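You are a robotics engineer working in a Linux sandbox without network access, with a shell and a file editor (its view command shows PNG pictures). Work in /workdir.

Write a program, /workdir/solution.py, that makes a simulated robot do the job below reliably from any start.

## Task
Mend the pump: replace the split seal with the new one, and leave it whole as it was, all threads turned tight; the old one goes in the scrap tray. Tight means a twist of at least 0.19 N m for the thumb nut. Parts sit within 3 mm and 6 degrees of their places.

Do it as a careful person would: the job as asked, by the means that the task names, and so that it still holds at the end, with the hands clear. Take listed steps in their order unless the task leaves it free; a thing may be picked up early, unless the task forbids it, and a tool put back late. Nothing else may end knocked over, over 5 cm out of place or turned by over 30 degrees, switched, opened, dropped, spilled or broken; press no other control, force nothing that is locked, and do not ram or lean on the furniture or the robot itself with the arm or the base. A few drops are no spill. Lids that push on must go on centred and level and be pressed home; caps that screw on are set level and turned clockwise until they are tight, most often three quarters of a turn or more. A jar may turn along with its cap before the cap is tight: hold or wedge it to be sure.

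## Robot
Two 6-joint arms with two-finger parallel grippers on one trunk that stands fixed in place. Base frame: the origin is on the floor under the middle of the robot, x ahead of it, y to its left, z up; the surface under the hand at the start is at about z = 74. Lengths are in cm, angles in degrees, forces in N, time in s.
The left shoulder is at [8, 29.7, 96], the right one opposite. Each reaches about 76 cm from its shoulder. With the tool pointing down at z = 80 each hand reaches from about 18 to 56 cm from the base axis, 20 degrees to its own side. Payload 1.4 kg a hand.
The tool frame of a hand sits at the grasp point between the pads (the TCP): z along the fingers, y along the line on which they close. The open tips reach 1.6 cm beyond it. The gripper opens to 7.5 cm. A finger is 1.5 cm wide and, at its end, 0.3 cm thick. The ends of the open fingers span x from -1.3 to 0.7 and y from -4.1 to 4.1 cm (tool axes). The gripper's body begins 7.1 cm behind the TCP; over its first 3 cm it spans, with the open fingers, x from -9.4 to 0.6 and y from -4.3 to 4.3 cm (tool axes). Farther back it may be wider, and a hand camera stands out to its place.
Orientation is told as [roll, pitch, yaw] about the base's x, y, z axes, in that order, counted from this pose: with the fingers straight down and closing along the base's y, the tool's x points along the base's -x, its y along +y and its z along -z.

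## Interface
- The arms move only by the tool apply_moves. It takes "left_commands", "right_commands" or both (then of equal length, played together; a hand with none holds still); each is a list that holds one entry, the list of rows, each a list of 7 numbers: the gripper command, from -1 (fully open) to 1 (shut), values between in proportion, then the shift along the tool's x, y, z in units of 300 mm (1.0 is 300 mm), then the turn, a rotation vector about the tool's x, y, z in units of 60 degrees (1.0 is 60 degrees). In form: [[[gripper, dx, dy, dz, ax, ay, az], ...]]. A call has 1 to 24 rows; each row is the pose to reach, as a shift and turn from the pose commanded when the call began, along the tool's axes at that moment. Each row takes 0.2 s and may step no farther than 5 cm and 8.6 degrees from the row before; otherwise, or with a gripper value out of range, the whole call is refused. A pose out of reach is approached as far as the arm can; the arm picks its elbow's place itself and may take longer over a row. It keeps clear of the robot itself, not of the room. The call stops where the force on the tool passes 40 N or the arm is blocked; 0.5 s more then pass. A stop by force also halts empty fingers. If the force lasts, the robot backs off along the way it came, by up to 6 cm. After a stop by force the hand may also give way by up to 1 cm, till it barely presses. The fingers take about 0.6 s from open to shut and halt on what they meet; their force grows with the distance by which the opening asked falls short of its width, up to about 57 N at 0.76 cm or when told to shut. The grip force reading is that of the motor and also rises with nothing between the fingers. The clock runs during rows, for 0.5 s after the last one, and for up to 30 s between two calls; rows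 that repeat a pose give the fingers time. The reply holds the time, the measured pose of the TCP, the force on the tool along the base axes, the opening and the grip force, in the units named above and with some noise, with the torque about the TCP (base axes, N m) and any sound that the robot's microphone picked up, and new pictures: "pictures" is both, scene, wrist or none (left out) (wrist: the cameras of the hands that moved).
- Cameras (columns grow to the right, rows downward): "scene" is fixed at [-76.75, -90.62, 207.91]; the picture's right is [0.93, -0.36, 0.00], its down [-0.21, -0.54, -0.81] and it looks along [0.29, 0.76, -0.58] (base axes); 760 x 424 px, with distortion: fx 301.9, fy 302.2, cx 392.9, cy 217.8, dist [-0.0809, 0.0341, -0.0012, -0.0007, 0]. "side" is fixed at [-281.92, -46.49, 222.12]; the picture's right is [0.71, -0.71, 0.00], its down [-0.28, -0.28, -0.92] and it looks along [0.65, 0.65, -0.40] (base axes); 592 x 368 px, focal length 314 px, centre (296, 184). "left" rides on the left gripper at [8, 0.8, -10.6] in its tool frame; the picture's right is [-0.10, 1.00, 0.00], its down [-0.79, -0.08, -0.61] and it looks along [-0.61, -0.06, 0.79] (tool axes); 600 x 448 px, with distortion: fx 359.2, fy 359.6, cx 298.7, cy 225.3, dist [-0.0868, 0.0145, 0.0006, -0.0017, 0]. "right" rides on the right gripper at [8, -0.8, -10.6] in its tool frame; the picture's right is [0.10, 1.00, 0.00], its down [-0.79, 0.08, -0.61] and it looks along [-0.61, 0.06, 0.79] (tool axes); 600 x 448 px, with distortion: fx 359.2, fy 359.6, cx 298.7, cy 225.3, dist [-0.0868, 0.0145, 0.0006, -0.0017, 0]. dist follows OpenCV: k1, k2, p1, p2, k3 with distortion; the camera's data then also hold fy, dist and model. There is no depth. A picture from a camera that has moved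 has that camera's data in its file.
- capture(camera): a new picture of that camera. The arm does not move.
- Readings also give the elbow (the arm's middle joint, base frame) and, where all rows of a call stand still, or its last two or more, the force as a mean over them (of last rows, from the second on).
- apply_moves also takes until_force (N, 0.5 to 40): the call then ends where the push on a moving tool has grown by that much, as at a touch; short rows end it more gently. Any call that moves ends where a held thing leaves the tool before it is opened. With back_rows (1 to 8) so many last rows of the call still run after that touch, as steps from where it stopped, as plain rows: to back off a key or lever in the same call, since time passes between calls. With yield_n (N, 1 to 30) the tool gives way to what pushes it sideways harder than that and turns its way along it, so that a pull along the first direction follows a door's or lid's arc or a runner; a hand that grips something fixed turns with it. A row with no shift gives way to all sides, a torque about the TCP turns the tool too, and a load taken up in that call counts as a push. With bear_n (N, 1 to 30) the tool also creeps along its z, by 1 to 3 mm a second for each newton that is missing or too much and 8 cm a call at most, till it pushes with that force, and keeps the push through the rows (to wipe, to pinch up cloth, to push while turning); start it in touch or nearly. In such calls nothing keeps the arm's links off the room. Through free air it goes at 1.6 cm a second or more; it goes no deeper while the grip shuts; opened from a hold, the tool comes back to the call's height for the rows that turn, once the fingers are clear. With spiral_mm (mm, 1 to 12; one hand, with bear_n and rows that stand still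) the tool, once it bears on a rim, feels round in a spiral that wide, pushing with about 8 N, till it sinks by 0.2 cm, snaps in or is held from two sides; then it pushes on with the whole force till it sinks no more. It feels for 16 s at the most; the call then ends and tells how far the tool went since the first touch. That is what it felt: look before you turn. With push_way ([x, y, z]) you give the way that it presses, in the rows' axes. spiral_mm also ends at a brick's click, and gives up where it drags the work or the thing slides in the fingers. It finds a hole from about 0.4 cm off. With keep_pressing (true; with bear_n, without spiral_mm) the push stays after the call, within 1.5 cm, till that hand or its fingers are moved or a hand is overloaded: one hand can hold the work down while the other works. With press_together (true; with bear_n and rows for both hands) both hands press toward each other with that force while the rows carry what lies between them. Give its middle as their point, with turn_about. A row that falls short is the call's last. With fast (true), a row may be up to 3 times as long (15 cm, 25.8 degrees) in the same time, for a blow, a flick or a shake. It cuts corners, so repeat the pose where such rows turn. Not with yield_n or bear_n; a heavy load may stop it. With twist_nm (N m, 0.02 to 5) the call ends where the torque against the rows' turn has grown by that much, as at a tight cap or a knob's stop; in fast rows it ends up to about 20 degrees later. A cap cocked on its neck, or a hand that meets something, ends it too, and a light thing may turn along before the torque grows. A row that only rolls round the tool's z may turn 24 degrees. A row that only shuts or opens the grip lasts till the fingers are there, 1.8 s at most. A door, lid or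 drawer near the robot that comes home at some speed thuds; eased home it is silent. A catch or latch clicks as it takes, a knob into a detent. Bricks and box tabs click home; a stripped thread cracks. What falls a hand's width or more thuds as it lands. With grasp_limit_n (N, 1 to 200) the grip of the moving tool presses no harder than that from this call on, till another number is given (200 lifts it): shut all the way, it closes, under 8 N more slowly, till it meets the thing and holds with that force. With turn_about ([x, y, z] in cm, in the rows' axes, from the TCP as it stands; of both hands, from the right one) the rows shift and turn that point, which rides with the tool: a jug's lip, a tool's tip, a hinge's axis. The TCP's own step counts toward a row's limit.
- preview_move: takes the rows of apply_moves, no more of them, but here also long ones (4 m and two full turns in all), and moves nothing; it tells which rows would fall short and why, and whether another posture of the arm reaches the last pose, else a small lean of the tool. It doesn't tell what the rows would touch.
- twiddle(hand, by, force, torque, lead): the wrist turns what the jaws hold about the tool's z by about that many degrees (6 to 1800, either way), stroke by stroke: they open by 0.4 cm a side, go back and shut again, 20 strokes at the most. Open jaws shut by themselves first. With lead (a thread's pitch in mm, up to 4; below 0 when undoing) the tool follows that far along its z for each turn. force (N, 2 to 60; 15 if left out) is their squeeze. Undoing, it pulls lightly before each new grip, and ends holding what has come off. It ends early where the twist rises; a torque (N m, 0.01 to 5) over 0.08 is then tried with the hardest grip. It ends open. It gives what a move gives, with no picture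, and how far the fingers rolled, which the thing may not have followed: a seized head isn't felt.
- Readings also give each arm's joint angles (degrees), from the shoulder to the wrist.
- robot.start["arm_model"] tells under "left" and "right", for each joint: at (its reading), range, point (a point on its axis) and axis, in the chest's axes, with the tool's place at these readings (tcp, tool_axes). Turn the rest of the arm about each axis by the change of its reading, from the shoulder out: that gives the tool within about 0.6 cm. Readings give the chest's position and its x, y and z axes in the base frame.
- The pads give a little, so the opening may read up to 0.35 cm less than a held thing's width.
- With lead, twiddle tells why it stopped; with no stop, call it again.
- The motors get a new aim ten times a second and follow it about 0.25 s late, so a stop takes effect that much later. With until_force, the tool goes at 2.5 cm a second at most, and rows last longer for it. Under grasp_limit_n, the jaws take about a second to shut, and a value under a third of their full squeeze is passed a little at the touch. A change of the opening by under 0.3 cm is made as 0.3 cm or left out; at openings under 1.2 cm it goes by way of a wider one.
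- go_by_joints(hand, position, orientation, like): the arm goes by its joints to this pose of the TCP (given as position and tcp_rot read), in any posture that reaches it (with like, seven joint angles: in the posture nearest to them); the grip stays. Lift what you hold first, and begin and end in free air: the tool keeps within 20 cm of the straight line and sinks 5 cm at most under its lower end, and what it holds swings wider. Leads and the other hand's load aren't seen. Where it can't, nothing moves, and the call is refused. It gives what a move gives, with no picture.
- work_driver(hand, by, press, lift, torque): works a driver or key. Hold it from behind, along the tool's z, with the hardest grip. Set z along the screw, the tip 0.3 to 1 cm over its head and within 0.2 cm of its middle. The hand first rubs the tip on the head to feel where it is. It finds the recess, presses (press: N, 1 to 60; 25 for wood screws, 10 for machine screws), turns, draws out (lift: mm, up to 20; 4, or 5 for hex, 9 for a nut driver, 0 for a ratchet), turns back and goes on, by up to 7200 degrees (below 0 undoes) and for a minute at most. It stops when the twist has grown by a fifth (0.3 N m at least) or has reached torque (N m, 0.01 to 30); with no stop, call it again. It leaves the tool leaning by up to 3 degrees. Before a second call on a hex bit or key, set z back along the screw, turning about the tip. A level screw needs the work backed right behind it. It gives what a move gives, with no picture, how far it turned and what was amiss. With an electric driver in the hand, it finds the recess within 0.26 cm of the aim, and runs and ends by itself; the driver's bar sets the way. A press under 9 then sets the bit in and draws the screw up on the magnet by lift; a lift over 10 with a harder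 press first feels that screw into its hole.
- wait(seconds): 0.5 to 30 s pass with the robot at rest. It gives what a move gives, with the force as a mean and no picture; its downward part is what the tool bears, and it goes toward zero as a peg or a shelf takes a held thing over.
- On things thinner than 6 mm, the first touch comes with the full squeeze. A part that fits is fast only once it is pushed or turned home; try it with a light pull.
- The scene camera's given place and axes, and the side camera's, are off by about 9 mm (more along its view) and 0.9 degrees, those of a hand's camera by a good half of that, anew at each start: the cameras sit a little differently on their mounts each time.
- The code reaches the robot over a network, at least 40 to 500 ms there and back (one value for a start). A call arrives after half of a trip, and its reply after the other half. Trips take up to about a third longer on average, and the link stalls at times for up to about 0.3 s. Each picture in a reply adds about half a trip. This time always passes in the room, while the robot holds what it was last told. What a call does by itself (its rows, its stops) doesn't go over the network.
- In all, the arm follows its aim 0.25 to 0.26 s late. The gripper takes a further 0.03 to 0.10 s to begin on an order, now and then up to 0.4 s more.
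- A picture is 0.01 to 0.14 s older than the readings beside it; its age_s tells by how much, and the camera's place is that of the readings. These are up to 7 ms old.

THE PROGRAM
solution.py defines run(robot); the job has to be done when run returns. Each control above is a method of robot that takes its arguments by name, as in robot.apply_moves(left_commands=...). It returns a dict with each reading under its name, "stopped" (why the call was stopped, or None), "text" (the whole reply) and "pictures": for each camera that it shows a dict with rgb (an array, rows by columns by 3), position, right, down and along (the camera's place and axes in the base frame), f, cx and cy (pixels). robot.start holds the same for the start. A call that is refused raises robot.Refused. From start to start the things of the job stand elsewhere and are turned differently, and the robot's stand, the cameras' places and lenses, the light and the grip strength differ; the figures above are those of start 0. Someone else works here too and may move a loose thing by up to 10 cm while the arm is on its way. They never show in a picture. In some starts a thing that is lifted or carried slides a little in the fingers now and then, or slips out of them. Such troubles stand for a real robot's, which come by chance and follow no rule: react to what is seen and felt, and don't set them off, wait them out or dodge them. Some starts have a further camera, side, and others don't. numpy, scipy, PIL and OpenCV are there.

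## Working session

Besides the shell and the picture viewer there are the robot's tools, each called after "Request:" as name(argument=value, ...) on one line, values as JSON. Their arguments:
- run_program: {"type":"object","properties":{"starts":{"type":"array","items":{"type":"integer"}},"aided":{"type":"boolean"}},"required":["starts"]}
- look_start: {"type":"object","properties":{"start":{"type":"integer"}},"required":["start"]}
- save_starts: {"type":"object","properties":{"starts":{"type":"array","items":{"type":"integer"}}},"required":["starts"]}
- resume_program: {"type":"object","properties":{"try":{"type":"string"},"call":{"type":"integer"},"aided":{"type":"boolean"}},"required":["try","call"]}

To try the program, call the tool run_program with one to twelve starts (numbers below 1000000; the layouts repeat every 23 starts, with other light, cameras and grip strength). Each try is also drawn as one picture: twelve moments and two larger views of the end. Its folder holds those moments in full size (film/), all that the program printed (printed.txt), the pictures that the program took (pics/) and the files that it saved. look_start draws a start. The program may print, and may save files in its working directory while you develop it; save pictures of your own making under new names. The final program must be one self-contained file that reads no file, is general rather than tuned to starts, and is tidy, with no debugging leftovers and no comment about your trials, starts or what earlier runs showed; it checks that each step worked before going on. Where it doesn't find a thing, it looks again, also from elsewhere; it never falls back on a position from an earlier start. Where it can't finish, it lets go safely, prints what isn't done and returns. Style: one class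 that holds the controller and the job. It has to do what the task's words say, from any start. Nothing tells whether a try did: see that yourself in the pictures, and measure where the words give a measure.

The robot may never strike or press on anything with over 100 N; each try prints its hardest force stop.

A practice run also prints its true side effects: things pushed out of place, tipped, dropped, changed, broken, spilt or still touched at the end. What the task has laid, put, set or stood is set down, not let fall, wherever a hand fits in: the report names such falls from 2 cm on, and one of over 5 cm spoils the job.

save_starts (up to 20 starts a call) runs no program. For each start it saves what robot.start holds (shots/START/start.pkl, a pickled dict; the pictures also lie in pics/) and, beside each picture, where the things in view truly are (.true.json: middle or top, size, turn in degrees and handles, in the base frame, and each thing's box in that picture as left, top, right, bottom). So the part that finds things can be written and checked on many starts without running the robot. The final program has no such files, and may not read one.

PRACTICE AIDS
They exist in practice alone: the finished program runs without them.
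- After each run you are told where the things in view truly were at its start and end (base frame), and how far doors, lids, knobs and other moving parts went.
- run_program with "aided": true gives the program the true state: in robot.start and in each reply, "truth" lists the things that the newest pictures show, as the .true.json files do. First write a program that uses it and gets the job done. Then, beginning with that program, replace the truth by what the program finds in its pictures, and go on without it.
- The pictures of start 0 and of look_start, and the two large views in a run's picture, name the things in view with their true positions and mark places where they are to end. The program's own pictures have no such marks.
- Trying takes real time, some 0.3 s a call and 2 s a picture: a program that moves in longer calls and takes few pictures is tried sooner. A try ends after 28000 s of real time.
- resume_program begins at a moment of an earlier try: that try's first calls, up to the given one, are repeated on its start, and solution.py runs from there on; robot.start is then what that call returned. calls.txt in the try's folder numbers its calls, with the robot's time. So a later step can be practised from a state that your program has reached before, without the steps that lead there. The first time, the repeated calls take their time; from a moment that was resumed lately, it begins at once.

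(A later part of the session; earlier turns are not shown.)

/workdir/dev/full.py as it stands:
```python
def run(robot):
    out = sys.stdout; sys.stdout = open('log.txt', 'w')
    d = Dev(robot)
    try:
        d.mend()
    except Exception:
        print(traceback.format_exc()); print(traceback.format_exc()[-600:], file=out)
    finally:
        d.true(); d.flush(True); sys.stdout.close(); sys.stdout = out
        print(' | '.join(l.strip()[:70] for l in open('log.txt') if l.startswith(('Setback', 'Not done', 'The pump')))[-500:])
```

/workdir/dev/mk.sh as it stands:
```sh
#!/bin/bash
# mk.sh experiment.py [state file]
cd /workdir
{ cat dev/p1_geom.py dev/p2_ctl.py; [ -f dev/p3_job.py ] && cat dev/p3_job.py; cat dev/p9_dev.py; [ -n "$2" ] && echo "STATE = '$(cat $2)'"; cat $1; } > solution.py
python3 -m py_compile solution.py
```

Request:
run_program(starts=[20,21,22,70,71,72,73,76,79,80,84,87])

```text
start 20: the program ran to its end; ended at 1117 s after 527 calls; force stops 0; side effects: none; picture: runs/062_start20/film.png
truly, at the start (base frame, cm): new seal middle [58.6, 10.7, 75.3], turned 139.0 degrees; pump cylinder middle [49.0, 16.0, 82.2], turned -90.0 degrees; pump piston middle [49.0, 16.0, 85.0], turned -90.0 degrees; stroke spacer middle [49.0, 16.0, 82.2], turned -90.0 degrees; guide bush middle [49.0, 16.0, 86.0], turned -90.0 degrees; pump yoke middle [49.0, 16.0, 86.9], turned -90.0 degrees; thumb nut middle [49.0, 20.5, 88.2], turned -90.0 degrees; thumb nut middle [49.0, 11.5, 88.2], turned -90.0 degrees; split seal middle [49.0, 16.0, 78.5], turned -90.0 degrees; scrap tray top [58.0, -10.5, 75.2], turned -90.0 degrees; orange cloth middle [44.4, -32.3, 76.5], its own corners [[53.0, -29.8, 74.5], [51.2, -36.8, 74.5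], [47.8, -36.5, 75.0], [38.3, -24.0, 74.5]], 26% lying open; cloth tray middle [46.0, -32.5, 75.2], turned -90.0 degrees; scrap tray middle [58.0, -10.5, 76.2], turned -90.0 degrees; valve block middle [49.0, 16.0, 81.8], turned -90.0 degrees; service board middle [49.0, 16.0, 74.4], turned -90.0 degrees
truly, at the end (base frame, cm): new seal middle [49.0, 16.0, 78.5], turned 81.0 degrees; pump cylinder middle [49.1, 16.1, 82.2], turned -90.0 degrees; pump piston middle [49.0, 16.1, 85.0], turned -90.0 degrees; stroke spacer middle [49.0, 16.1, 82.2], turned -90.0 degrees; guide bush middle [49.1, 16.0, 86.0], turned -90.0 degrees; pump yoke middle [49.1, 16.0, 86.9], turned -90.0 degrees; thumb nut middle [49.1, 20.5, 88.2], turned 154.0 degrees; thumb nut middle [49.0, 11.5, 88.2], turned 60.0 degrees; split seal middle [59.4, -10.4, 75.7], turned -58.0 degrees; scrap tray top [58.8, -10.9, 75.2], turned -90.0 degrees; orange cloth middle [44.4, -32.3, 76.5], its own corners [[53.0, -29.8, 74.5], [51.2, -36.8, 74.5], [47.8, -36.5, 75.0], [38.3, -24.0, 74.5]], 26% lying open; cloth tray middle [46.0, -32.5, 75.2], turned -90.0 degrees; valve block middle [49.0, 16.0, 81.8], turned -90.0 degrees; service board middle [49.0, 16.0, 74.4], turned -90.0 degrees
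The pump is mended, and the old seal lies in the scrap tray.

start 21: the program ran to its end; ended at 1018 s after 589 calls; force stops 0; side effects: none; picture: runs/062_start21/film.png
truly, at the start (base frame, cm): new seal middle [58.7, 12.0, 75.3], turned 143.0 degrees; pump cylinder middle [49.0, 16.0, 82.2], turned -90.0 degrees; pump piston middle [49.0, 16.0, 85.0], turned -90.0 degrees; stroke spacer middle [49.0, 16.0, 82.2], turned -90.0 degrees; guide bush middle [49.0, 16.0, 86.0], turned -90.0 degrees; pump yoke middle [49.0, 16.0, 86.9], turned -90.0 degrees; thumb nut middle [49.0, 20.5, 88.2], turned -90.0 degrees; thumb nut middle [49.0, 11.5, 88.2], turned -90.0 degrees; split seal middle [49.0, 16.0, 78.5], turned -90.0 degrees; scrap tray top [58.0, -10.5, 75.2], turned -90.0 degrees; valve block middle [49.0, 16.0, 81.8], turned -90.0 degrees; service board middle [49.0, 16.0, 74.4], turned -90.0 degrees; orange cloth middle [44.4, -32.4, 76.5], its own corners [[53.0, -29.8, 74.5], [51.2, -36.8, 74.5], [47.8, -36.5, 75.0], [38.3, -24.0, 74.5]], 26% lying open; scrap tray middle [58.0, -10.5, 76.2], turned -90.0 degrees; cloth tray middle [46.0, -32.5, 75.2], turned -90.0 degrees
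truly, at the end (base frame, cm): new seal middle [48.9, 15.9, 78.5], turned 74.0 degrees; pump cylinder middle [49.0, 16.0, 82.2], turned -90.0 degrees; pump piston middle [49.0, 16.0, 85.0], turned -90.0 degrees; stroke spacer middle [48.9, 16.0, 82.2], turned -90.0 degrees; guide bush middle [49.0, 16.0, 86.0], turned -91.0 degrees; pump yoke middle [49.0, 16.0, 86.9], turned -90.0 degrees; thumb nut middle [49.0, 20.5, 88.2], turned 152.0 degrees; thumb nut middle [49.0, 11.5, 88.2], turned -82.0 degrees; split seal middle [59.1, -10.4, 75.7], turned -60.0 degrees; scrap tray top [58.7, -10.3, 75.2], turned -89.0 degrees; orange cloth middle [44.4, -32.4, 76.5], its own corners [[53.0, -29.8, 74.5], [51.2, -36.8, 74.5], [47.8, -36.5, 75.0], [38.3, -24.0, 74.5]], 26% lying open; cloth tray middle [46.0, -32.5, 75.2], turned -90.0 degrees; valve block middle [49.0, 16.0, 81.8], turned -90.0 degrees; service board middle [49.0, 16.0, 74.4], turned -90.0 degrees
Setback: the new seal slipped out of the fingers.
Setback: the new seal slipped out of the fingers.
The pump is mended, and the old seal lies in the scrap tray.

start 22: the program ran to its end; ended at 1006 s after 568 calls; force stops 0; side effects: none; picture: runs/062_start22/film.png
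truly, at the start (base frame, cm): pump cylinder middle [44.0, 21.0, 82.2], turned -90.0 degrees; pump piston middle [44.0, 21.0, 85.0], turned -90.0 degrees; stroke spacer middle [44.0, 21.0, 82.2], turned -90.0 degrees; guide bush middle [44.0, 21.0, 86.0], turned -90.0 degrees; pump yoke middle [44.0, 21.0, 86.9], turned -90.0 degrees; thumb nut middle [44.0, 25.5, 88.2], turned -90.0 degrees; thumb nut middle [44.0, 16.5, 88.2], turned -90.0 degrees; split seal middle [44.0, 21.0, 78.5], turned -90.0 degrees; scrap tray top [53.0, -5.5, 75.2], turned -90.0 degrees; orange cloth middle [39.4, -27.3, 76.5], its own corners [[48.0, -24.8, 74.5], [46.2, -31.8, 74.5], [42.8, -31.5, 75.0], [33.3, -19.0, 74.5]], 26% lying open; cloth tray middle [41.0, -27.5, 75.2], turned -90.0 degrees; valve block middle [44.0, 21.0, 81.8], turned -90.0 degrees; scrap tray middle [53.0, -5.5, 76.2], turned -90.0 degrees; service board middle [44.0, 21.0, 74.4], turned -90.0 degrees; mailer leaflet middle [55.8, -26.1, 53.3], turned 0.0 degrees; pump leaflet middle [70.7, 19.1, 87.3], turned -91.0 degrees
truly, at the end (base frame, cm): new seal middle [43.9, 21.1, 78.5], turned -93.0 degrees; pump cylinder middle [44.0, 21.1, 82.2], turned -90.0 degrees; pump piston middle [43.9, 21.1, 85.0], turned -90.0 degrees; stroke spacer middle [43.9, 21.1, 82.2], turned -90.0 degrees; guide bush middle [44.0, 21.1, 86.0], turned -90.0 degrees; pump yoke middle [44.0, 21.0, 86.9], turned -91.0 degrees; thumb nut middle [44.0, 25.5, 88.2], turned -109.0 degrees; thumb nut middle [43.9, 16.5, 88.2], turned 60.0 degrees; split seal middle [51.9, -5.3, 75.7], turned 18.0 degrees; scrap tray top [53.2, -5.4, 75.2], turned -90.0 degrees; orange cloth middle [39.4, -27.3, 76.5], its own corners [[48.0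, -24.8, 74.5], [46.2, -31.8, 74.5], [42.8, -31.5, 75.0], [33.3, -19.0, 74.5]], 26% lying open; cloth tray middle [41.0, -27.5, 75.2], turned -90.0 degrees; valve block middle [44.0, 21.0, 81.8], turned -91.0 degrees; service board middle [44.0, 21.0, 74.4], turned -90.0 degrees
Setback: the new seal slipped out of the fingers.
The pump is mended, and the old seal lies in the scrap tray.

start 70: the program ran to its end; ended at 987 s after 492 calls; force stops 0; side effects: none; picture: runs/062_start70/film.png
truly, at the start (base frame, cm): new seal middle [44.6, -1.6, 75.3], turned 174.0 degrees; pump cylinder middle [39.0, 11.0, 82.2], turned -90.0 degrees; pump piston middle [39.0, 11.0, 85.0], turned -90.0 degrees; stroke spacer middle [39.0, 11.0, 82.2], turned -90.0 degrees; guide bush middle [39.0, 11.0, 86.0], turned -90.0 degrees; pump yoke middle [39.0, 11.0, 86.9], turned -90.0 degrees; thumb nut middle [39.0, 15.5, 88.2], turned -90.0 degrees; thumb nut middle [39.0, 6.5, 88.2], turned -90.0 degrees; split seal middle [39.0, 11.0, 78.5], turned -90.0 degrees; scrap tray top [48.0, -15.5, 75.2], turned -90.0 degrees; valve block middle [39.0, 11.0, 81.8], turned -90.0 degrees; service board middle [39.0, 11.0, 74.4], turned -90.0 degrees; scrap tray middle [48.0, -15.5, 76.2], turned -90.0 degrees; orange cloth middle [34.4, -37.3, 76.5], its own corners [[43.0, -34.8, 74.5], [41.2, -41.8, 74.5], [37.8, -41.5, 75.0], [28.3, -29.0, 74.5]], 26% lying open; pump leaflet middle [65.0, 10.0, 87.3], turned -90.0 degrees; cloth tray middle [36.0, -37.5, 75.2], turned -90.0 degrees
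truly, at the end (base frame, cm): new seal middle [38.9, 11.1, 78.5], turned 108.0 degrees; pump cylinder middle [38.9, 11.0, 82.2], turned -91.0 degrees; pump piston middle [39.0, 11.0, 85.0], turned -91.0 degrees; stroke spacer middle [39.0, 11.0, 82.2], turned -91.0 degrees; guide bush middle [38.9, 11.0, 86.0], turned -91.0 degrees; pump yoke middle [38.9, 11.0, 86.9], turned -90.0 degrees; thumb nut middle [39.0, 15.5, 88.2], turned 175.0 degrees; thumb nut middle [38.9, 6.5, 88.2], turned -112.0 degrees; split seal middle [48.8, -15.6, 75.7], turned 28.0 degrees; scrap tray top [48.3, -15.4, 75.2], turned -90.0 degrees; orange cloth middle [34.4, -37.3, 76.5], its own corners [[43.0, -34.8, 74.5], [41.2, -41.8, 74.5], [37.8, -41.5, 75.0], [28.3, -29.0, 74.5]], 26% lying open; cloth tray middle [36.0, -37.5, 75.2], turned -90.0 degrees; valve block middle [39.0, 11.0, 81.8], turned -90.0 degrees; scrap tray middle [48.3, -15.4, 76.2], turned -90.0 degrees; service board middle [39.0, 11.0, 74.4], turned -90.0 degrees
truly, parts that move: pink mailer right front ear turns from 90 (shut) to 0 (open) degrees: -0 at the start, -0 to -0 on the way, -0 at the end
The pump is mended, and the old seal lies in the scrap tray.

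start 71: the program ran to its end; ended at 1049 s after 582 calls; force stops 0; side effects: none; picture: runs/062_start71/film.png
truly, at the start (base frame, cm): new seal middle [54.8, -2.0, 75.3], turned -26.0 degrees; pump cylinder middle [49.0, 11.0, 82.2], turned -90.0 degrees; pump piston middle [49.0, 11.0, 85.0], turned -90.0 degrees; stroke spacer middle [49.0, 11.0, 82.2], turned -90.0 degrees; guide bush middle [49.0, 11.0, 86.0], turned -90.0 degrees; pump yoke middle [49.0, 11.0, 86.9], turned -90.0 degrees; thumb nut middle [49.0, 15.5, 88.2], turned -90.0 degrees; thumb nut middle [49.0, 6.5, 88.2], turned -90.0 degrees; split seal middle [49.0, 11.0, 78.5], turned -90.0 degrees; scrap tray top [58.0, -15.5, 75.2], turned -90.0 degrees; orange cloth middle [44.4, -37.3, 76.5], its own corners [[53.0, -34.8, 74.5], [51.2, -41.8, 74.5], [47.8, -41.5, 75.0], [38.3, -29.0, 74.5]], 26% lying open; cloth tray middle [46.0, -37.5, 75.2], turned -90.0 degrees; scrap tray middle [58.0, -15.5, 76.2], turned -90.0 degrees; valve block middle [49.0, 11.0, 81.8], turned -90.0 degrees; service board middle [49.0, 11.0, 74.4], turned -90.0 degrees
truly, at the end (base frame, cm): new seal middle [49.0, 11.1, 78.5], turned -41.0 degrees; pump cylinder middle [49.0, 11.1, 82.2], turned -91.0 degrees; pump piston middle [49.0, 11.1, 85.0], turned -91.0 degrees; stroke spacer middle [49.0, 11.0, 82.2], turned -92.0 degrees; guide bush middle [49.0, 11.1, 86.0], turned -92.0 degrees; pump yoke middle [49.0, 11.0, 86.9], turned -91.0 degrees; thumb nut middle [49.0, 15.5, 88.2], turned 88.0 degrees; thumb nut middle [49.0, 6.5, 88.2], turned 115.0 degrees; scrap tray top [58.1, -15.5, 75.2], turned -90.0 degrees; orange cloth middle [44.4, -37.3, 76.5], its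 own corners [[53.0, -34.8, 74.5], [51.2, -41.8, 74.5], [47.8, -41.5, 75.0], [38.3, -29.0, 74.5]], 26% lying open; cloth tray middle [46.0, -37.5, 75.2], turned -90.0 degrees; valve block middle [49.0, 11.0, 81.8], turned -90.0 degrees; service board middle [49.0, 11.0, 74.4], turned -90.0 degrees
truly, parts that move: pink mailer front wall turns from 90 (shut) to 0 (open) degrees: 0 at the start, 0 to 0 on the way, 0 at the end; pink mailer right front ear turns from 90 (shut) to 0 (open) degrees: -0 at the start, -0 to -0 on the way, -0 at the end; pink mailer lid turns from 90 (shut) to 0 (open) degrees: -0 at the start, -0 to -0 on the way, -0 at the end; pink mailer tuck flap turns from 90 (shut) to 0 (open) degrees: -0 at the start, -0 to -0 on the way, -0 at the end
Setback: the old seal was not gripped.
The pump is mended, and the old seal lies in the scrap tray.

start 72: the program ran to its end; ended at 795 s after 410 calls; force stops 1, the hardest at 40 N; side effects: none; picture: runs/062_start72/film.png
truly, at the start (base frame, cm): new seal middle [52.9, -3.1, 75.3], turned -5.0 degrees; pump cylinder middle [44.0, 1.0, 82.2], turned -90.0 degrees; pump piston middle [44.0, 1.0, 85.0], turned -90.0 degrees; stroke spacer middle [44.0, 1.0, 82.2], turned -90.0 degrees; guide bush middle [44.0, 1.0, 86.0], turned -90.0 degrees; pump yoke middle [44.0, 1.0, 86.9], turned -90.0 degrees; thumb nut middle [44.0, 5.5, 88.2], turned -90.0 degrees; thumb nut middle [44.0, -3.5, 88.2], turned -90.0 degrees; split seal middle [44.0, 1.0, 78.5], turned -90.0 degrees; scrap tray top [53.0, -25.5, 75.2], turned -90.0 degrees; valve block middle [44.0, 1.0, 81.8], turned -90.0 degrees; service board middle [44.0, 1.0, 74.4], turned -90.0 degrees;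 scrap tray middle [53.0, -25.5, 76.2], turned -90.0 degrees
truly, at the end (base frame, cm): new seal middle [44.1, -4.7, 78.5], turned -21.0 degrees; pump cylinder middle [38.3, 14.1, 78.0], turned -91.0 degrees; pump piston middle [38.3, 14.0, 80.8], turned -91.0 degrees; pump yoke middle [47.7, 17.9, 75.3], turned -91.0 degrees; thumb nut middle [37.7, 27.9, 75.6], turned -102.0 degrees; thumb nut middle [38.3, 22.0, 75.6], turned -172.0 degrees; split seal middle [36.6, -7.0, 75.3], turned 25.0 degrees; scrap tray top [53.0, -25.5, 75.2], turned -90.0 degrees; orange cloth middle [39.4, -47.4, 76.5], its own corners [[48.0, -44.8, 74.5], [46.2, -51.8, 74.5], [42.8, -51.5, 75.0], [33.3, -39.0, 74.5]], 26% lying open; cloth tray middle [41.0, -47.5, 75.2], turned -90.0 degrees; scrap tray middle [53.0, -25.5, 76.2], turned -90.0 degrees
Setback: the cylinder slipped out of the fingers.
Setback: the new seal slipped out of the fingers.
Setback: the new seal slipped out of the fingers.
Setback: the new seal slipped out of the fingers.
Setback: stopped in row 9 (left hand): the force on the tool passed its limit at 40 N (the readings are from after the stop); the commanded pose is now the measured one.
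Setback: the new seal is not where it was.
Setback: the new seal slipped out of the fingers.
Setback: the new seal slipped out of the fingers.
Setback: the new seal slipped out of the fingers.
Setback: the new seal is not where it was.
Setback: the new seal slipped out of the fingers.
Not done: fit the new seal; fit the cylinder; fit the yoke; fit the right nut; fit the left nut; tighten the nuts; put the old seal in the scrap tray.

start 73: the program ran to its end; ended at 840 s after 495 calls; force stops 0; side effects: none; picture: runs/062_start73/film.png
truly, at the start (base frame, cm): new seal middle [55.3, 11.9, 75.3], turned -96.0 degrees; pump cylinder middle [44.0, 16.0, 82.2], turned -90.0 degrees; pump piston middle [44.0, 16.0, 85.0], turned -90.0 degrees; stroke spacer middle [44.0, 16.0, 82.2], turned -90.0 degrees; guide bush middle [44.0, 16.0, 86.0], turned -90.0 degrees; pump yoke middle [44.0, 16.0, 86.9], turned -90.0 degrees; thumb nut middle [44.0, 20.5, 88.2], turned -90.0 degrees; thumb nut middle [44.0, 11.5, 88.2], turned -90.0 degrees; split seal middle [44.0, 16.0, 78.5], turned -90.0 degrees; scrap tray top [53.0, -10.5, 75.2], turned -90.0 degrees; valve block middle [44.0, 16.0, 81.8], turned -90.0 degrees; service board middle [44.0, 16.0, 74.4], turned -90.0 degrees; scrap tray middle [53.0, -10.5, 76.2], turned -90.0 degrees; orange cloth middle [39.4, -32.4, 76.5], its own corners [[48.0, -29.8, 74.5], [46.2, -36.8, 74.5], [42.8, -36.5, 75.0], [33.3, -24.0, 74.5]], 26% lying open; cloth tray middle [41.0, -32.5, 75.2], turned -90.0 degrees; pump leaflet middle [70.3, 22.0, 87.3], turned -90.0 degrees
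truly, at the end (base frame, cm): new seal middle [43.9, 16.0, 78.5], turned 133.0 degrees; pump cylinder middle [43.9, 16.0, 82.2], turned -90.0 degrees; pump piston middle [43.9, 16.0, 85.0], turned -90.0 degrees; stroke spacer middle [43.9, 16.0, 82.2], turned -90.0 degrees; guide bush middle [44.0, 16.0, 86.0], turned -89.0 degrees; pump yoke middle [43.9, 16.0, 86.9], turned -90.0 degrees; thumb nut middle [44.0, 20.5, 88.2], turned -125.0 degrees; thumb nut middle [44.0, 11.5, 88.2], turned -144.0 degrees; split seal middle [53.8, -10.2, 75.7], turned 12.0 degrees; scrap tray top [53.3, -10.5, 75.2], turned -90.0 degrees; orange cloth middle [39.4, -32.4, 76.5], its own corners [[48.0, -29.8, 74.5], [46.2, -36.8, 74.5], [42.8, -36.5, 75.0], [33.3, -24.0, 74.5]], 26% lying open; cloth tray middle [41.0, -32.5, 75.2], turned -90.0 degrees; valve block middle [44.0, 16.0, 81.8], turned -90.0 degrees; service board middle [44.0, 16.0, 74.4], turned -90.0 degrees; scrap tray middle [53.3, -10.5, 76.2], turned -90.0 degrees
truly, parts that move: pink mailer front wall turns from 90 (shut) to 0 (open) degrees: 0 at the start, 0 to 0 on the way, 0 at the end
The pump is mended, and the old seal lies in the scrap tray.

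start 76: the program ran to its end; ended at 1066 s after 628 calls; force stops 0; side effects: none; picture: runs/062_start76/film.png
truly, at the start (base frame, cm): new seal middle [46.4, -9.7, 75.3], turned -166.0 degrees; pump cylinder middle [49.0, 6.0, 82.2], turned -90.0 degrees; pump piston middle [49.0, 6.0, 85.0], turned -90.0 degrees; stroke spacer middle [49.0, 6.0, 82.2], turned -90.0 degrees; guide bush middle [49.0, 6.0, 86.0], turned -90.0 degrees; pump yoke middle [49.0, 6.0, 86.9], turned -90.0 degrees; thumb nut middle [49.0, 10.5, 88.2], turned -90.0 degrees; split seal middle [49.0, 6.0, 78.5], turned -90.0 degrees; scrap tray top [58.0, -20.5, 75.2], turned -90.0 degrees; valve block middle [49.0, 6.0, 81.8], turned -90.0 degrees; service board middle [49.0, 6.0, 74.4], turned -90.0 degrees; scrap tray middle [58.0, -20.5, 76.2], turned -90.0 degrees; orange cloth middle [44.4, -42.4, 76.5], its own corners [[53.0, -39.8, 74.5], [51.2, -46.8, 74.5], [47.8, -46.5, 75.0], [38.3, -34.0, 74.5]], 26% lying open; cloth tray middle [46.0, -42.5, 75.2], turned -90.0 degrees
truly, at the end (base frame, cm): new seal middle [48.9, 6.0, 78.5], turned -152.0 degrees; pump cylinder middle [48.9, 6.0, 82.2], turned -91.0 degrees; pump piston middle [48.9, 6.1, 85.0], turned -91.0 degrees; stroke spacer middle [49.0, 6.1, 82.2], turned -91.0 degrees; guide bush middle [49.0, 6.0, 86.0], turned -92.0 degrees; pump yoke middle [49.0, 6.0, 86.9], turned -90.0 degrees; thumb nut middle [49.0, 10.5, 88.2], turned -120.0 degrees; thumb nut middle [48.9, 1.5, 88.2], turned 111.0 degrees; split seal middle [59.1, -20.8, 75.7], turned -74.0 degrees; scrap tray top [58.6, -20.7, 75.2], turned -89.0 degrees; orange cloth middle [44.4, -42.4, 76.5], its own corners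 [[53.0, -39.8, 74.5], [51.2, -46.8, 74.5], [47.8, -46.5, 75.0], [38.3, -34.0, 74.5]], 26% lying open; cloth tray middle [46.0, -42.5, 75.2], turned -90.0 degrees; scrap tray middle [58.6, -20.7, 76.2], turned -89.0 degrees; valve block middle [48.9, 6.0, 81.8], turned -90.0 degrees
truly, parts that move: pink mailer left lid wing turns from 90 (shut) to 0 (open) degrees: 0 at the start, 0 to 0 on the way, 0 at the end; pink mailer right lid wing turns from 90 (shut) to 0 (open) degrees: 0 at the start, 0 to 0 on the way, 0 at the end; pink mailer lid turns from 90 (shut) to 0 (open) degrees: -0 at the start, -0 to -0 on the way, -0 at the end
The pump is mended, and the old seal lies in the scrap tray.

start 79: the program ran to its end; ended at 911 s after 503 calls; force stops 0; side effects: none; picture: runs/062_start79/film.png
truly, at the start (base frame, cm): new seal middle [58.9, 8.7, 75.3], turned 143.0 degrees; pump cylinder middle [49.0, 21.0, 82.2], turned -90.0 degrees; pump piston middle [49.0, 21.0, 85.0], turned -90.0 degrees; stroke spacer middle [49.0, 21.0, 82.2], turned -90.0 degrees; guide bush middle [49.0, 21.0, 86.0], turned -90.0 degrees; pump yoke middle [49.0, 21.0, 86.9], turned -90.0 degrees; thumb nut middle [49.0, 25.5, 88.2], turned -90.0 degrees; split seal middle [49.0, 21.0, 78.5], turned -90.0 degrees; scrap tray top [58.0, -5.5, 75.2], turned -90.0 degrees; orange cloth middle [44.4, -27.3, 76.5], its own corners [[53.0, -24.8, 74.5], [51.2, -31.8, 74.5], [47.8, -31.5, 75.0], [38.3, -19.0, 74.5]], 26% lying open; cloth tray middle [46.0, -27.5, 75.2], turned -90.0 degrees; valve block middle [49.0, 21.0, 81.8], turned -90.0 degrees; scrap tray middle [58.0, -5.5, 76.2], turned -90.0 degrees; service board middle [49.0,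 21.0, 74.4], turned -90.0 degrees
truly, at the end (base frame, cm): new seal middle [48.9, 21.0, 78.5], turned -16.0 degrees; pump cylinder middle [49.0, 21.0, 82.2], turned -91.0 degrees; pump piston middle [49.0, 21.0, 85.0], turned -91.0 degrees; stroke spacer middle [49.1, 21.1, 82.2], turned -91.0 degrees; guide bush middle [49.0, 21.0, 86.0], turned -91.0 degrees; pump yoke middle [49.0, 21.0, 86.9], turned -91.0 degrees; thumb nut middle [49.0, 25.5, 88.2], turned -41.0 degrees; thumb nut middle [49.0, 16.5, 88.2], turned 66.0 degrees; split seal middle [58.8, -5.0, 75.7], turned -50.0 degrees; scrap tray top [58.2, -5.4, 75.2], turned -90.0 degrees; orange cloth middle [44.4, -27.3, 76.5], its own corners [[53.0, -24.8, 74.5], [51.2, -31.8, 74.5], [47.8, -31.5, 75.0], [38.3, -19.0, 74.5]], 26% lying open; cloth tray middle [46.0, -27.5, 75.2], turned -90.0 degrees; valve block middle [49.0, 21.0, 81.8], turned -91.0 degrees; service board middle [49.0, 21.0, 74.4], turned -90.0 degrees
The pump is mended, and the old seal lies in the scrap tray.

start 80: the program ran to its end; ended at 1542 s after 909 calls; force stops 0; side effects: none; picture: runs/062_start80/film.png
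truly, at the start (base frame, cm): new seal middle [58.4, 11.8, 75.3], turned 25.0 degrees; pump cylinder middle [49.0, 16.0, 82.2], turned -90.0 degrees; pump piston middle [49.0, 16.0, 85.0], turned -90.0 degrees; stroke spacer middle [49.0, 16.0, 82.2], turned -90.0 degrees; guide bush middle [49.0, 16.0, 86.0], turned -90.0 degrees; pump yoke middle [49.0, 16.0, 86.9], turned -90.0 degrees; thumb nut middle [49.0, 20.5, 88.2], turned -90.0 degrees; thumb nut middle [49.0, 11.5, 88.2], turned -90.0 degrees; split seal middle [49.0, 16.0, 78.5], turned -90.0 degrees; scrap tray top [58.0, -10.5, 75.2], turned -90.0 degrees; valve block middle [49.0, 16.0, 81.8], turned -90.0 degrees; service board middle [49.0, 16.0, 74.4], turned -90.0 degrees; orange cloth middle [44.4, -32.4, 76.5], its own corners [[53.0, -29.8, 74.5], [51.2, -36.8, 74.5], [47.8, -36.5, 75.0], [38.3, -24.0, 74.5]], 26% lying open; scrap tray middle [58.0, -10.5, 76.2], turned -90.0 degrees; cloth tray middle [46.0, -32.5, 75.2], turned -90.0 degrees
truly, at the end (base frame, cm): new seal middle [48.7, 16.0, 78.5], turned -70.0 degrees; pump cylinder middle [48.8, 16.0, 82.2], turned -93.0 degrees; pump piston middle [48.7, 16.0, 85.0], turned -93.0 degrees; stroke spacer middle [48.8, 15.9, 82.2], turned -93.0 degrees; guide bush middle [48.8, 16.0, 86.0], turned -95.0 degrees; pump yoke middle [48.8, 15.9, 86.9], turned -85.0 degrees; thumb nut middle [48.4, 20.4, 88.2], turned 178.0 degrees; thumb nut middle [49.3, 11.5, 88.2], turned -47.0 degrees; split seal middle [58.6, -10.5, 75.7], turned -29.0 degrees; scrap tray top [58.1, -10.5, 75.2], turned -90.0 degrees; orange cloth middle [44.4, -32.4, 76.5], its own corners [[53.0, -29.8, 74.5], [51.2, -36.8, 74.5], [47.8, -36.5, 75.0], [38.3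, -24.0, 74.5]], 26% lying open; cloth tray middle [46.0, -32.5, 75.2], turned -90.0 degrees; valve block middle [48.9, 15.9, 81.8], turned -84.0 degrees; service board middle [49.0, 16.0, 74.4], turned -90.0 degrees
Setback: the old seal slipped out of the fingers.
Setback: the cylinder slipped out of the fingers.
Setback: the cylinder does not go on.
Setback: the scrap tray is not where it was.
The pump is mended, and the old seal lies in the scrap tray.

start 84: the program ran to its end; ended at 847 s after 503 calls; force stops 0; side effects: none; picture: runs/062_start84/film.png
truly, at the start (base frame, cm): new seal middle [39.0, -10.1, 75.3], turned -165.0 degrees; pump cylinder middle [39.0, 6.0, 82.2], turned -90.0 degrees; pump piston middle [39.0, 6.0, 85.0], turned -90.0 degrees; stroke spacer middle [39.0, 6.0, 82.2], turned -90.0 degrees; guide bush middle [39.0, 6.0, 86.0], turned -90.0 degrees; pump yoke middle [39.0, 6.0, 86.9], turned -90.0 degrees; thumb nut middle [39.0, 10.5, 88.2], turned -90.0 degrees; thumb nut middle [39.0, 1.5, 88.2], turned -90.0 degrees; split seal middle [39.0, 6.0, 78.5], turned -90.0 degrees; scrap tray top [48.0, -20.5, 75.2], turned -90.0 degrees; valve block middle [39.0, 6.0, 81.8], turned -90.0 degrees; service board middle [39.0, 6.0, 74.4], turned -90.0 degrees; scrap tray middle [48.0, -20.5, 76.2], turned -90.0 degrees; orange cloth middle [34.4, -42.3, 76.5], its own corners [[43.0, -39.8, 74.5], [41.2, -46.8, 74.5], [37.8, -46.5, 75.0], [28.3, -34.0, 74.5]], 26% lying open; cloth tray middle [36.0, -42.5, 75.2], turned -90.0 degrees
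truly, at the end (base frame, cm): new seal middle [39.0, 6.0, 78.5], turned 156.0 degrees; pump cylinder middle [39.0, 6.0, 82.2], turned -91.0 degrees; pump piston middle [39.0, 6.0, 85.0], turned -91.0 degrees; stroke spacer middle [39.0, 6.0, 82.2], turned -91.0 degrees; guide bush middle [39.0, 6.0, 86.0], turned -91.0 degrees; pump yoke middle [39.0, 6.0, 86.9], turned -90.0 degrees; thumb nut middle [39.1, 10.5, 88.2], turned -132.0 degrees; thumb nut middle [39.0, 1.5, 88.2], turned 9.0 degrees; split seal middle [49.0, -20.5, 75.7], turned 12.0 degrees; scrap tray top [48.4, -20.4, 75.2], turned -90.0 degrees; orange cloth middle [34.4, -42.3, 76.5], its own corners [[43.0, -39.8, 74.5], [41.2, -46.8, 74.5], [37.8, -46.5, 75.0], [28.3, -34.0, 74.5]], 26% lying open; cloth tray middle [36.0, -42.5, 75.2], turned -90.0 degrees; scrap tray middle [48.4, -20.4, 76.2], turned -90.0 degrees; valve block middle [39.0, 6.0, 81.8], turned -90.0 degrees; service board middle [39.0, 6.0, 74.4], turned -90.0 degrees
The pump is mended, and the old seal lies in the scrap tray.

start 87: the program ran to its end; ended at 1069 s after 575 calls; force stops 0; side effects: none; picture: runs/062_start87/film.png
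truly, at the start (base frame, cm): new seal middle [41.3, -2.2, 75.3], turned -2.0 degrees; pump cylinder middle [44.0, 11.0, 82.2], turned -90.0 degrees; pump piston middle [44.0, 11.0, 85.0], turned -90.0 degrees; stroke spacer middle [44.0, 11.0, 82.2], turned -90.0 degrees; guide bush middle [44.0, 11.0, 86.0], turned -90.0 degrees; pump yoke middle [44.0, 11.0, 86.9], turned -90.0 degrees; thumb nut middle [44.0, 15.5, 88.2], turned -90.0 degrees; thumb nut middle [44.0, 6.5, 88.2], turned -90.0 degrees; split seal middle [44.0, 11.0, 78.5], turned -90.0 degrees; scrap tray top [53.0, -15.5, 75.2], turned -90.0 degrees; valve block middle [44.0, 11.0, 81.8], turned -90.0 degrees; service board middle [44.0, 11.0, 74.4], turned -90.0 degrees; scrap tray middle [53.0, -15.5, 76.2], turned -90.0 degrees; orange cloth middle [39.4, -37.4, 76.5], its own corners [[48.0, -34.8, 74.5], [46.2, -41.8, 74.5], [42.8, -41.5, 75.0], [33.3, -29.0, 74.5]], 26% lying open; cloth tray middle [41.0, -37.5, 75.2], turned -90.0 degrees
truly, at the end (base frame, cm): new seal middle [43.9, 11.1, 78.5], turned -19.0 degrees; pump cylinder middle [44.0, 11.0, 82.2], turned -89.0 degrees; pump piston middle [44.0, 11.0, 85.0], turned -89.0 degrees; stroke spacer middle [44.1, 11.0, 82.2], turned -89.0 degrees; guide bush middle [44.0, 11.0, 86.0], turned -90.0 degrees; pump yoke middle [44.0, 11.0, 86.9], turned -90.0 degrees; thumb nut middle [44.0, 15.5, 88.2], turned 158.0 degrees; thumb nut middle [44.0, 6.5, 88.2], turned -35.0 degrees; split seal middle [53.8, -15.3, 75.7], turned -89.0 degrees; scrap tray top [53.7, -15.3, 75.2], turned -89.0 degrees; orange cloth middle [39.4, -37.4, 76.5], its own corners [[48.0, -34.8, 74.5], [46.2, -41.8, 74.5], [42.8, -41.5, 75.0], [33.3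, -29.0, 74.5]], 26% lying open; cloth tray middle [41.0, -37.5, 75.2], turned -90.0 degrees; valve block middle [44.0, 11.0, 81.8], turned -90.0 degrees; service board middle [44.0, 11.0, 74.4], turned -90.0 degrees; scrap tray middle [53.7, -15.3, 76.2], turned -89.0 degrees
truly, parts that move: pink mailer front wall turns from 90 (shut) to 0 (open) degrees: 0 at the start, 0 to 0 on the way, 0 at the end
Setback: the right nut slipped out of the fingers.
Setback: the left nut slipped out of the fingers.
The pump is mended, and the old seal lies in the scrap tray.
```

```bash
cd /workdir; cmp solution.py dev/final_a.py && echo same; ls runs/062_start72 | head; ls runs/062_start72/pics | wc -l; ls runs/062_start72/pics | tail -5; tail -5 runs/062_start72/calls.txt | cut -c1-200
```

```text
same
calls.txt
film
film.png
pics
printed.txt
solution.py
340
452_left.png
455_left.json
455_left.png
459_left.json
459_left.png
406 784.1 s apply_moves
407 785.5 s apply_moves
408 785.8 s capture
409 792.0 s apply_moves
410 794.6 s apply_moves
```

View /workdir/runs/062_start72/film.png

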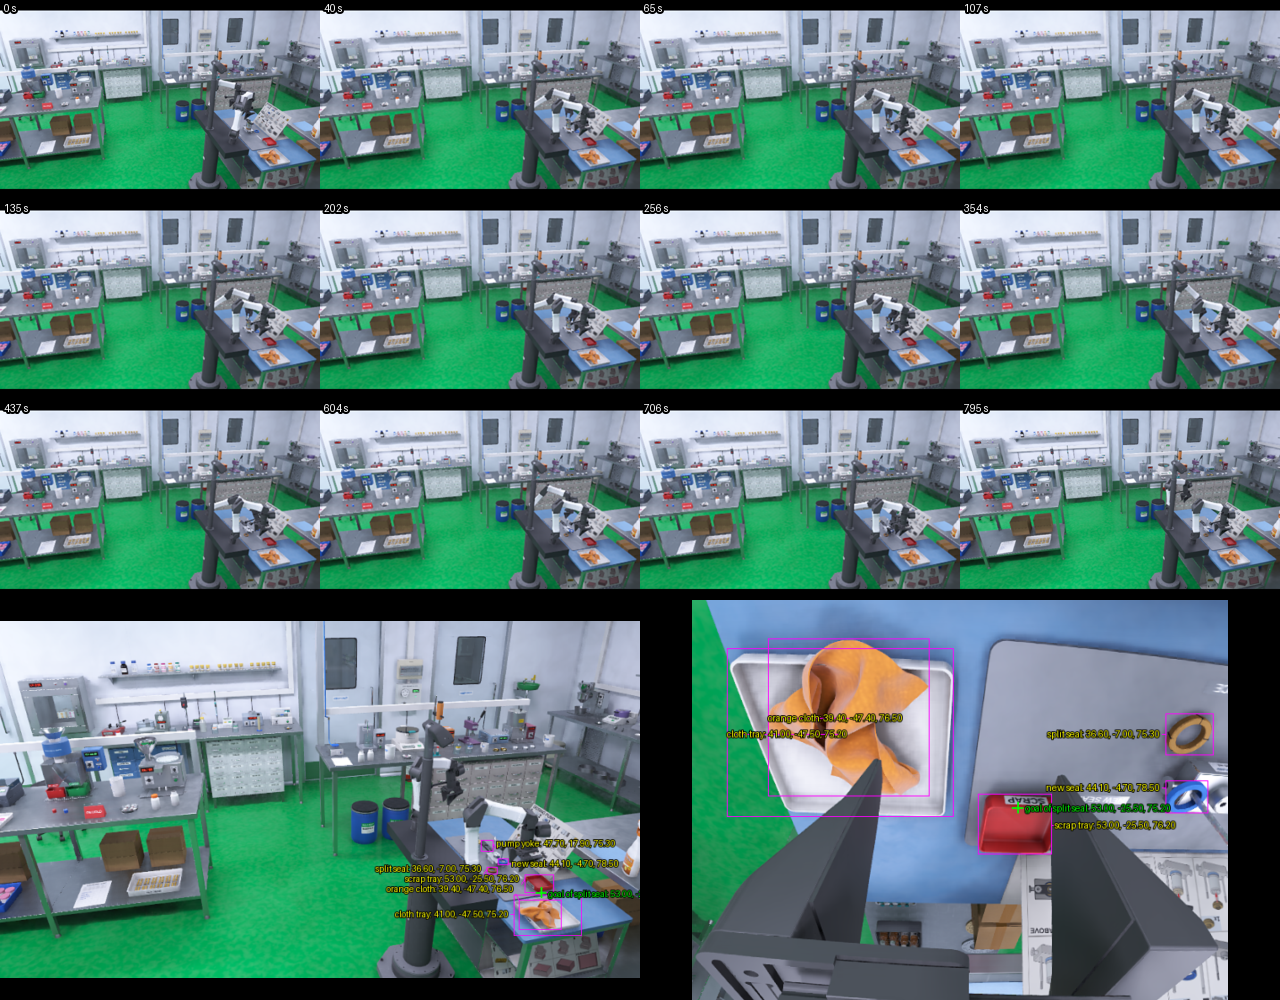

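```bash
cd /workdir; ls runs/062_start72/pics/*.png | sed 's/.*\///' | tr '\n' ' '; cat > dev/sheet2.py <<'E'
import sys,glob,cv2,numpy as np
run,cols,scale=sys.argv[1],int(sys.argv[2]),float(sys.argv[3])
lo,hi=map(int,sys.argv[4].split('-')); step=int(sys.argv[5]) if len(sys.argv)>5 else 1
fs=[f for f in sorted(glob.glob(f'/workdir/runs/{run}/pics/*.png')) if lo<=int(f.split('/')[-1].split('_')[0])<=hi][::step]
ims=[]
for f in fs:
    im=cv2.imread(f); im=cv2.resize(im,(int(600*scale),int(448*scale)),interpolation=cv2.INTER_AREA)
    cv2.putText(im,f.split('/')[-1][:-4],(3,13),0,0.45,(0,255,255),1); ims.append(im)
while len(ims)%cols: ims.append(np.zeros_like(ims[0]))
cv2.imwrite('/workdir/pics/s.png',np.vstack([np.hstack(ims[i:i+cols]) for i in range(0,len(ims),cols)]))
print(len(fs))
E
```

```text
000_left.png 000_right.png 000_scene.png 000_side.png 004_left.png 006_left.png 009_left.png 012_left.png 014_left.png 017_left.png 020_left.png 023_left.png 026_left.png 029_left.png 031_left.png 034_left.png 037_left.png 040_left.png 043_left.png 046_left.png 049_left.png 052_left.png 055_left.png 058_left.png 061_left.png 064_left.png 068_left.png 070_left.png 077_left.png 080_left.png 082_left.png 085_left.png 087_left.png 089_left.png 092_left.png 094_left.png 097_left.png 099_left.png 102_left.png 104_left.png 107_left.png 109_left.png 112_left.png 114_left.png 117_left.png 119_left.png 121_left.png 124_left.png 127_left.png 130_left.png 135_left.png 137_left.png 139_left.png 142_left.png 146_left.png 148_left.png 154_left.png 156_left.png 158_left.png 160_left.png 166_left.png 168_left.png 170_left.png 172_left.png 174_left.png 177_left.png 180_left.png 183_left.png 191_left.png 193_left.png 195_left.png 197_left.png 199_left.png 202_left.png 211_left.png 213_left.png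 221_left.png 222_left.png 225_left.png 231_left.png 233_left.png 235_left.png 237_left.png 242_left.png 245_left.png 250_left.png 252_left.png 254_left.png 256_left.png 266_left.png 268_left.png 271_left.png 273_left.png 276_left.png 278_left.png 280_left.png 282_left.png 284_left.png 286_left.png 288_left.png 290_left.png 294_left.png 297_left.png 299_left.png 301_left.png 303_left.png 305_left.png 307_left.png 310_left.png 312_left.png 314_left.png 321_left.png 323_left.png 326_left.png 329_left.png 331_left.png 335_left.png 337_left.png 339_left.png 341_left.png 343_left.png 346_left.png 349_left.png 351_left.png 353_left.png 355_left.png 357_left.png 359_left.png 361_left.png 363_left.png 369_left.png 372_left.png 374_left.png 376_left.png 378_left.png 380_left.png 382_left.png 384_left.png 386_left.png 389_left.png 391_left.png 394_left.png 397_left.png 399_left.png 401_left.png 403_left.png 405_left.png 407_left.png 409_left.png 412_left.png 414_left.png 417_left.png 420_left.png 422_left.png 424_left.png 426_left.png 428_left.png 430_left.png 433_left.png 436_left.png 438_left.png 440_left.png 442_left.png 444_left.png 446_left.png 448_left.png 450_left.png 452_left.png 455_left.png 459_left.png 
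```

```bash
cd /workdir; python3 dev/sheet2.py 062_start72 6 0.36 242-346
```

```text
39
```

View /workdir/pics/s.png

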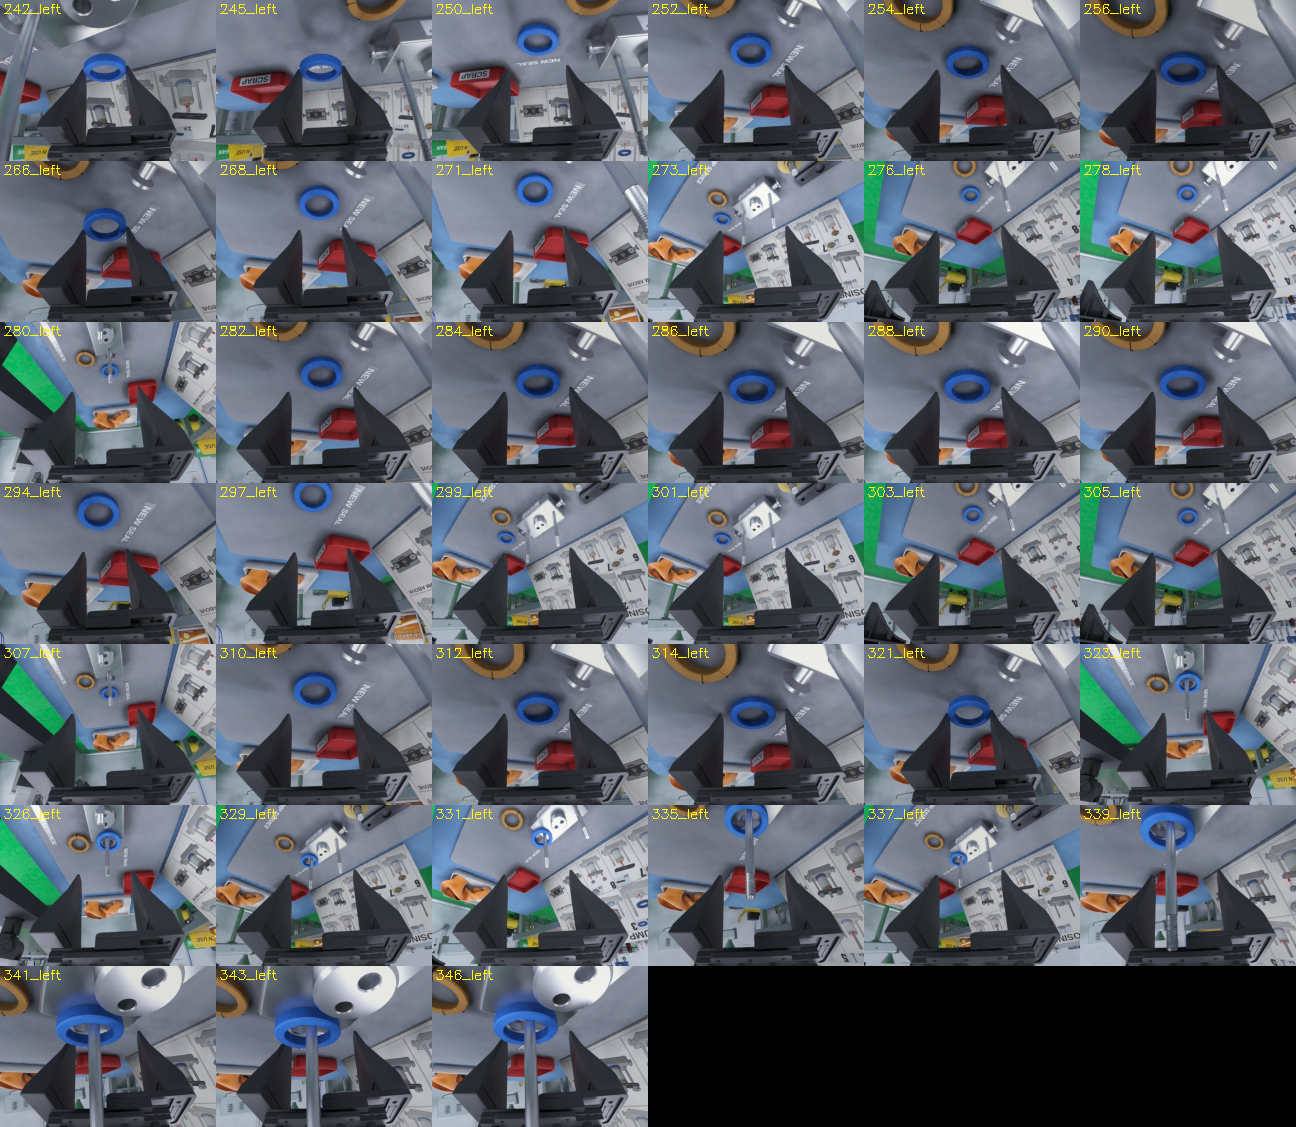

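```bash
cd /workdir; ls runs/062_start71/pics/*.png | sed 's/.*\///' | tail -8 | tr '\n' ' '; n=$(ls runs/062_start71/pics/*.png | sed 's/.*\///' | tail -6 | head -1 | cut -d_ -f1); python3 dev/sheet2.py 062_start71 3 0.5 $n-999; dev/mk.sh dev/full.py
```

```text
619_right.png 621_right.png 623_right.png 626_right.png 628_right.png 630_right.png 631_right.png 637_right.png 6
```

View /workdir/pics/s.png

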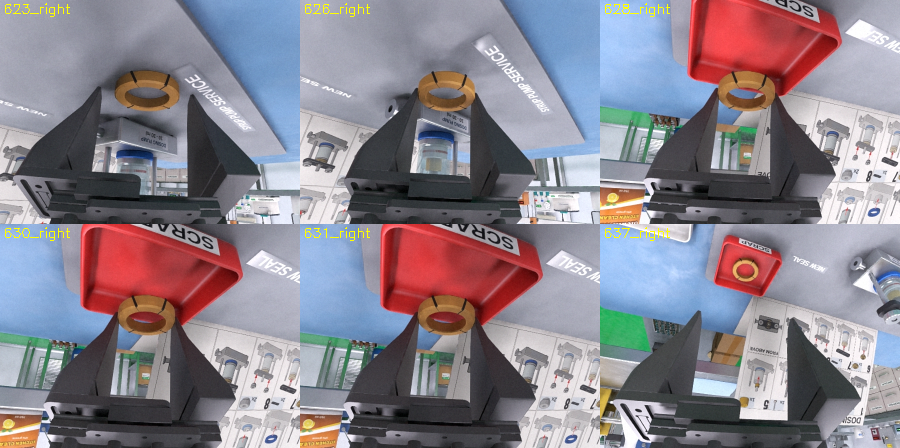

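Request:
run_program(starts=[72], aided=true)

```text
start 72: the program ran to its end; ended at 1313 s after 725 calls; force stops 1, the hardest at 40 N; side effects: none; picture: runs/063_start72/film.png
truly, at the start (base frame, cm): new seal middle [52.9, -3.1, 75.3], turned -5.0 degrees; pump cylinder middle [44.0, 1.0, 82.2], turned -90.0 degrees; pump piston middle [44.0, 1.0, 85.0], turned -90.0 degrees; stroke spacer middle [44.0, 1.0, 82.2], turned -90.0 degrees; guide bush middle [44.0, 1.0, 86.0], turned -90.0 degrees; pump yoke middle [44.0, 1.0, 86.9], turned -90.0 degrees; thumb nut middle [44.0, 5.5, 88.2], turned -90.0 degrees; thumb nut middle [44.0, -3.5, 88.2], turned -90.0 degrees; split seal middle [44.0, 1.0, 78.5], turned -90.0 degrees; scrap tray top [53.0, -25.5, 75.2], turned -90.0 degrees; valve block middle [44.0, 1.0, 81.8], turned -90.0 degrees; service board middle [44.0, 1.0, 74.4], turned -90.0 degrees; scrap tray middle [53.0, -25.5, 76.2], turned -90.0 degrees
truly, at the end (base frame, cm): new seal middle [43.9, 1.1, 78.5], turned -15.0 degrees; pump cylinder middle [43.9, 1.1, 82.2], turned -91.0 degrees; pump piston middle [43.9, 1.1, 85.0], turned -91.0 degrees; stroke spacer middle [43.9, 1.1, 82.2], turned -91.0 degrees; guide bush middle [43.9, 1.1, 86.0], turned -90.0 degrees; pump yoke middle [43.9, 1.1, 86.9], turned -90.0 degrees; thumb nut middle [44.0, 5.5, 88.2], turned 132.0 degrees; thumb nut middle [44.0, -3.5, 88.2], turned -126.0 degrees; split seal middle [53.9, -26.1, 75.7], turned 0.0 degrees; scrap tray top [53.3, -25.9, 75.2], turned -90.0 degrees; orange cloth middle [39.4, -47.4, 76.5], its own corners [[48.0, -44.8, 74.5], [46.2, -51.8, 74.5], [42.8, -51.5, 75.0], [33.3, -39.0, 74.5]],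 26% lying open; cloth tray middle [41.0, -47.5, 75.2], turned -90.0 degrees; scrap tray middle [53.3, -25.9, 76.2], turned -90.0 degrees
Setback: the old seal does not come off. | Setback: the new seal slipped out of the fingers. | Setback: stopped in row 5 (left hand): the force on the tool passed it | The pump is mended, and the old seal lies in the scrap tray.
```

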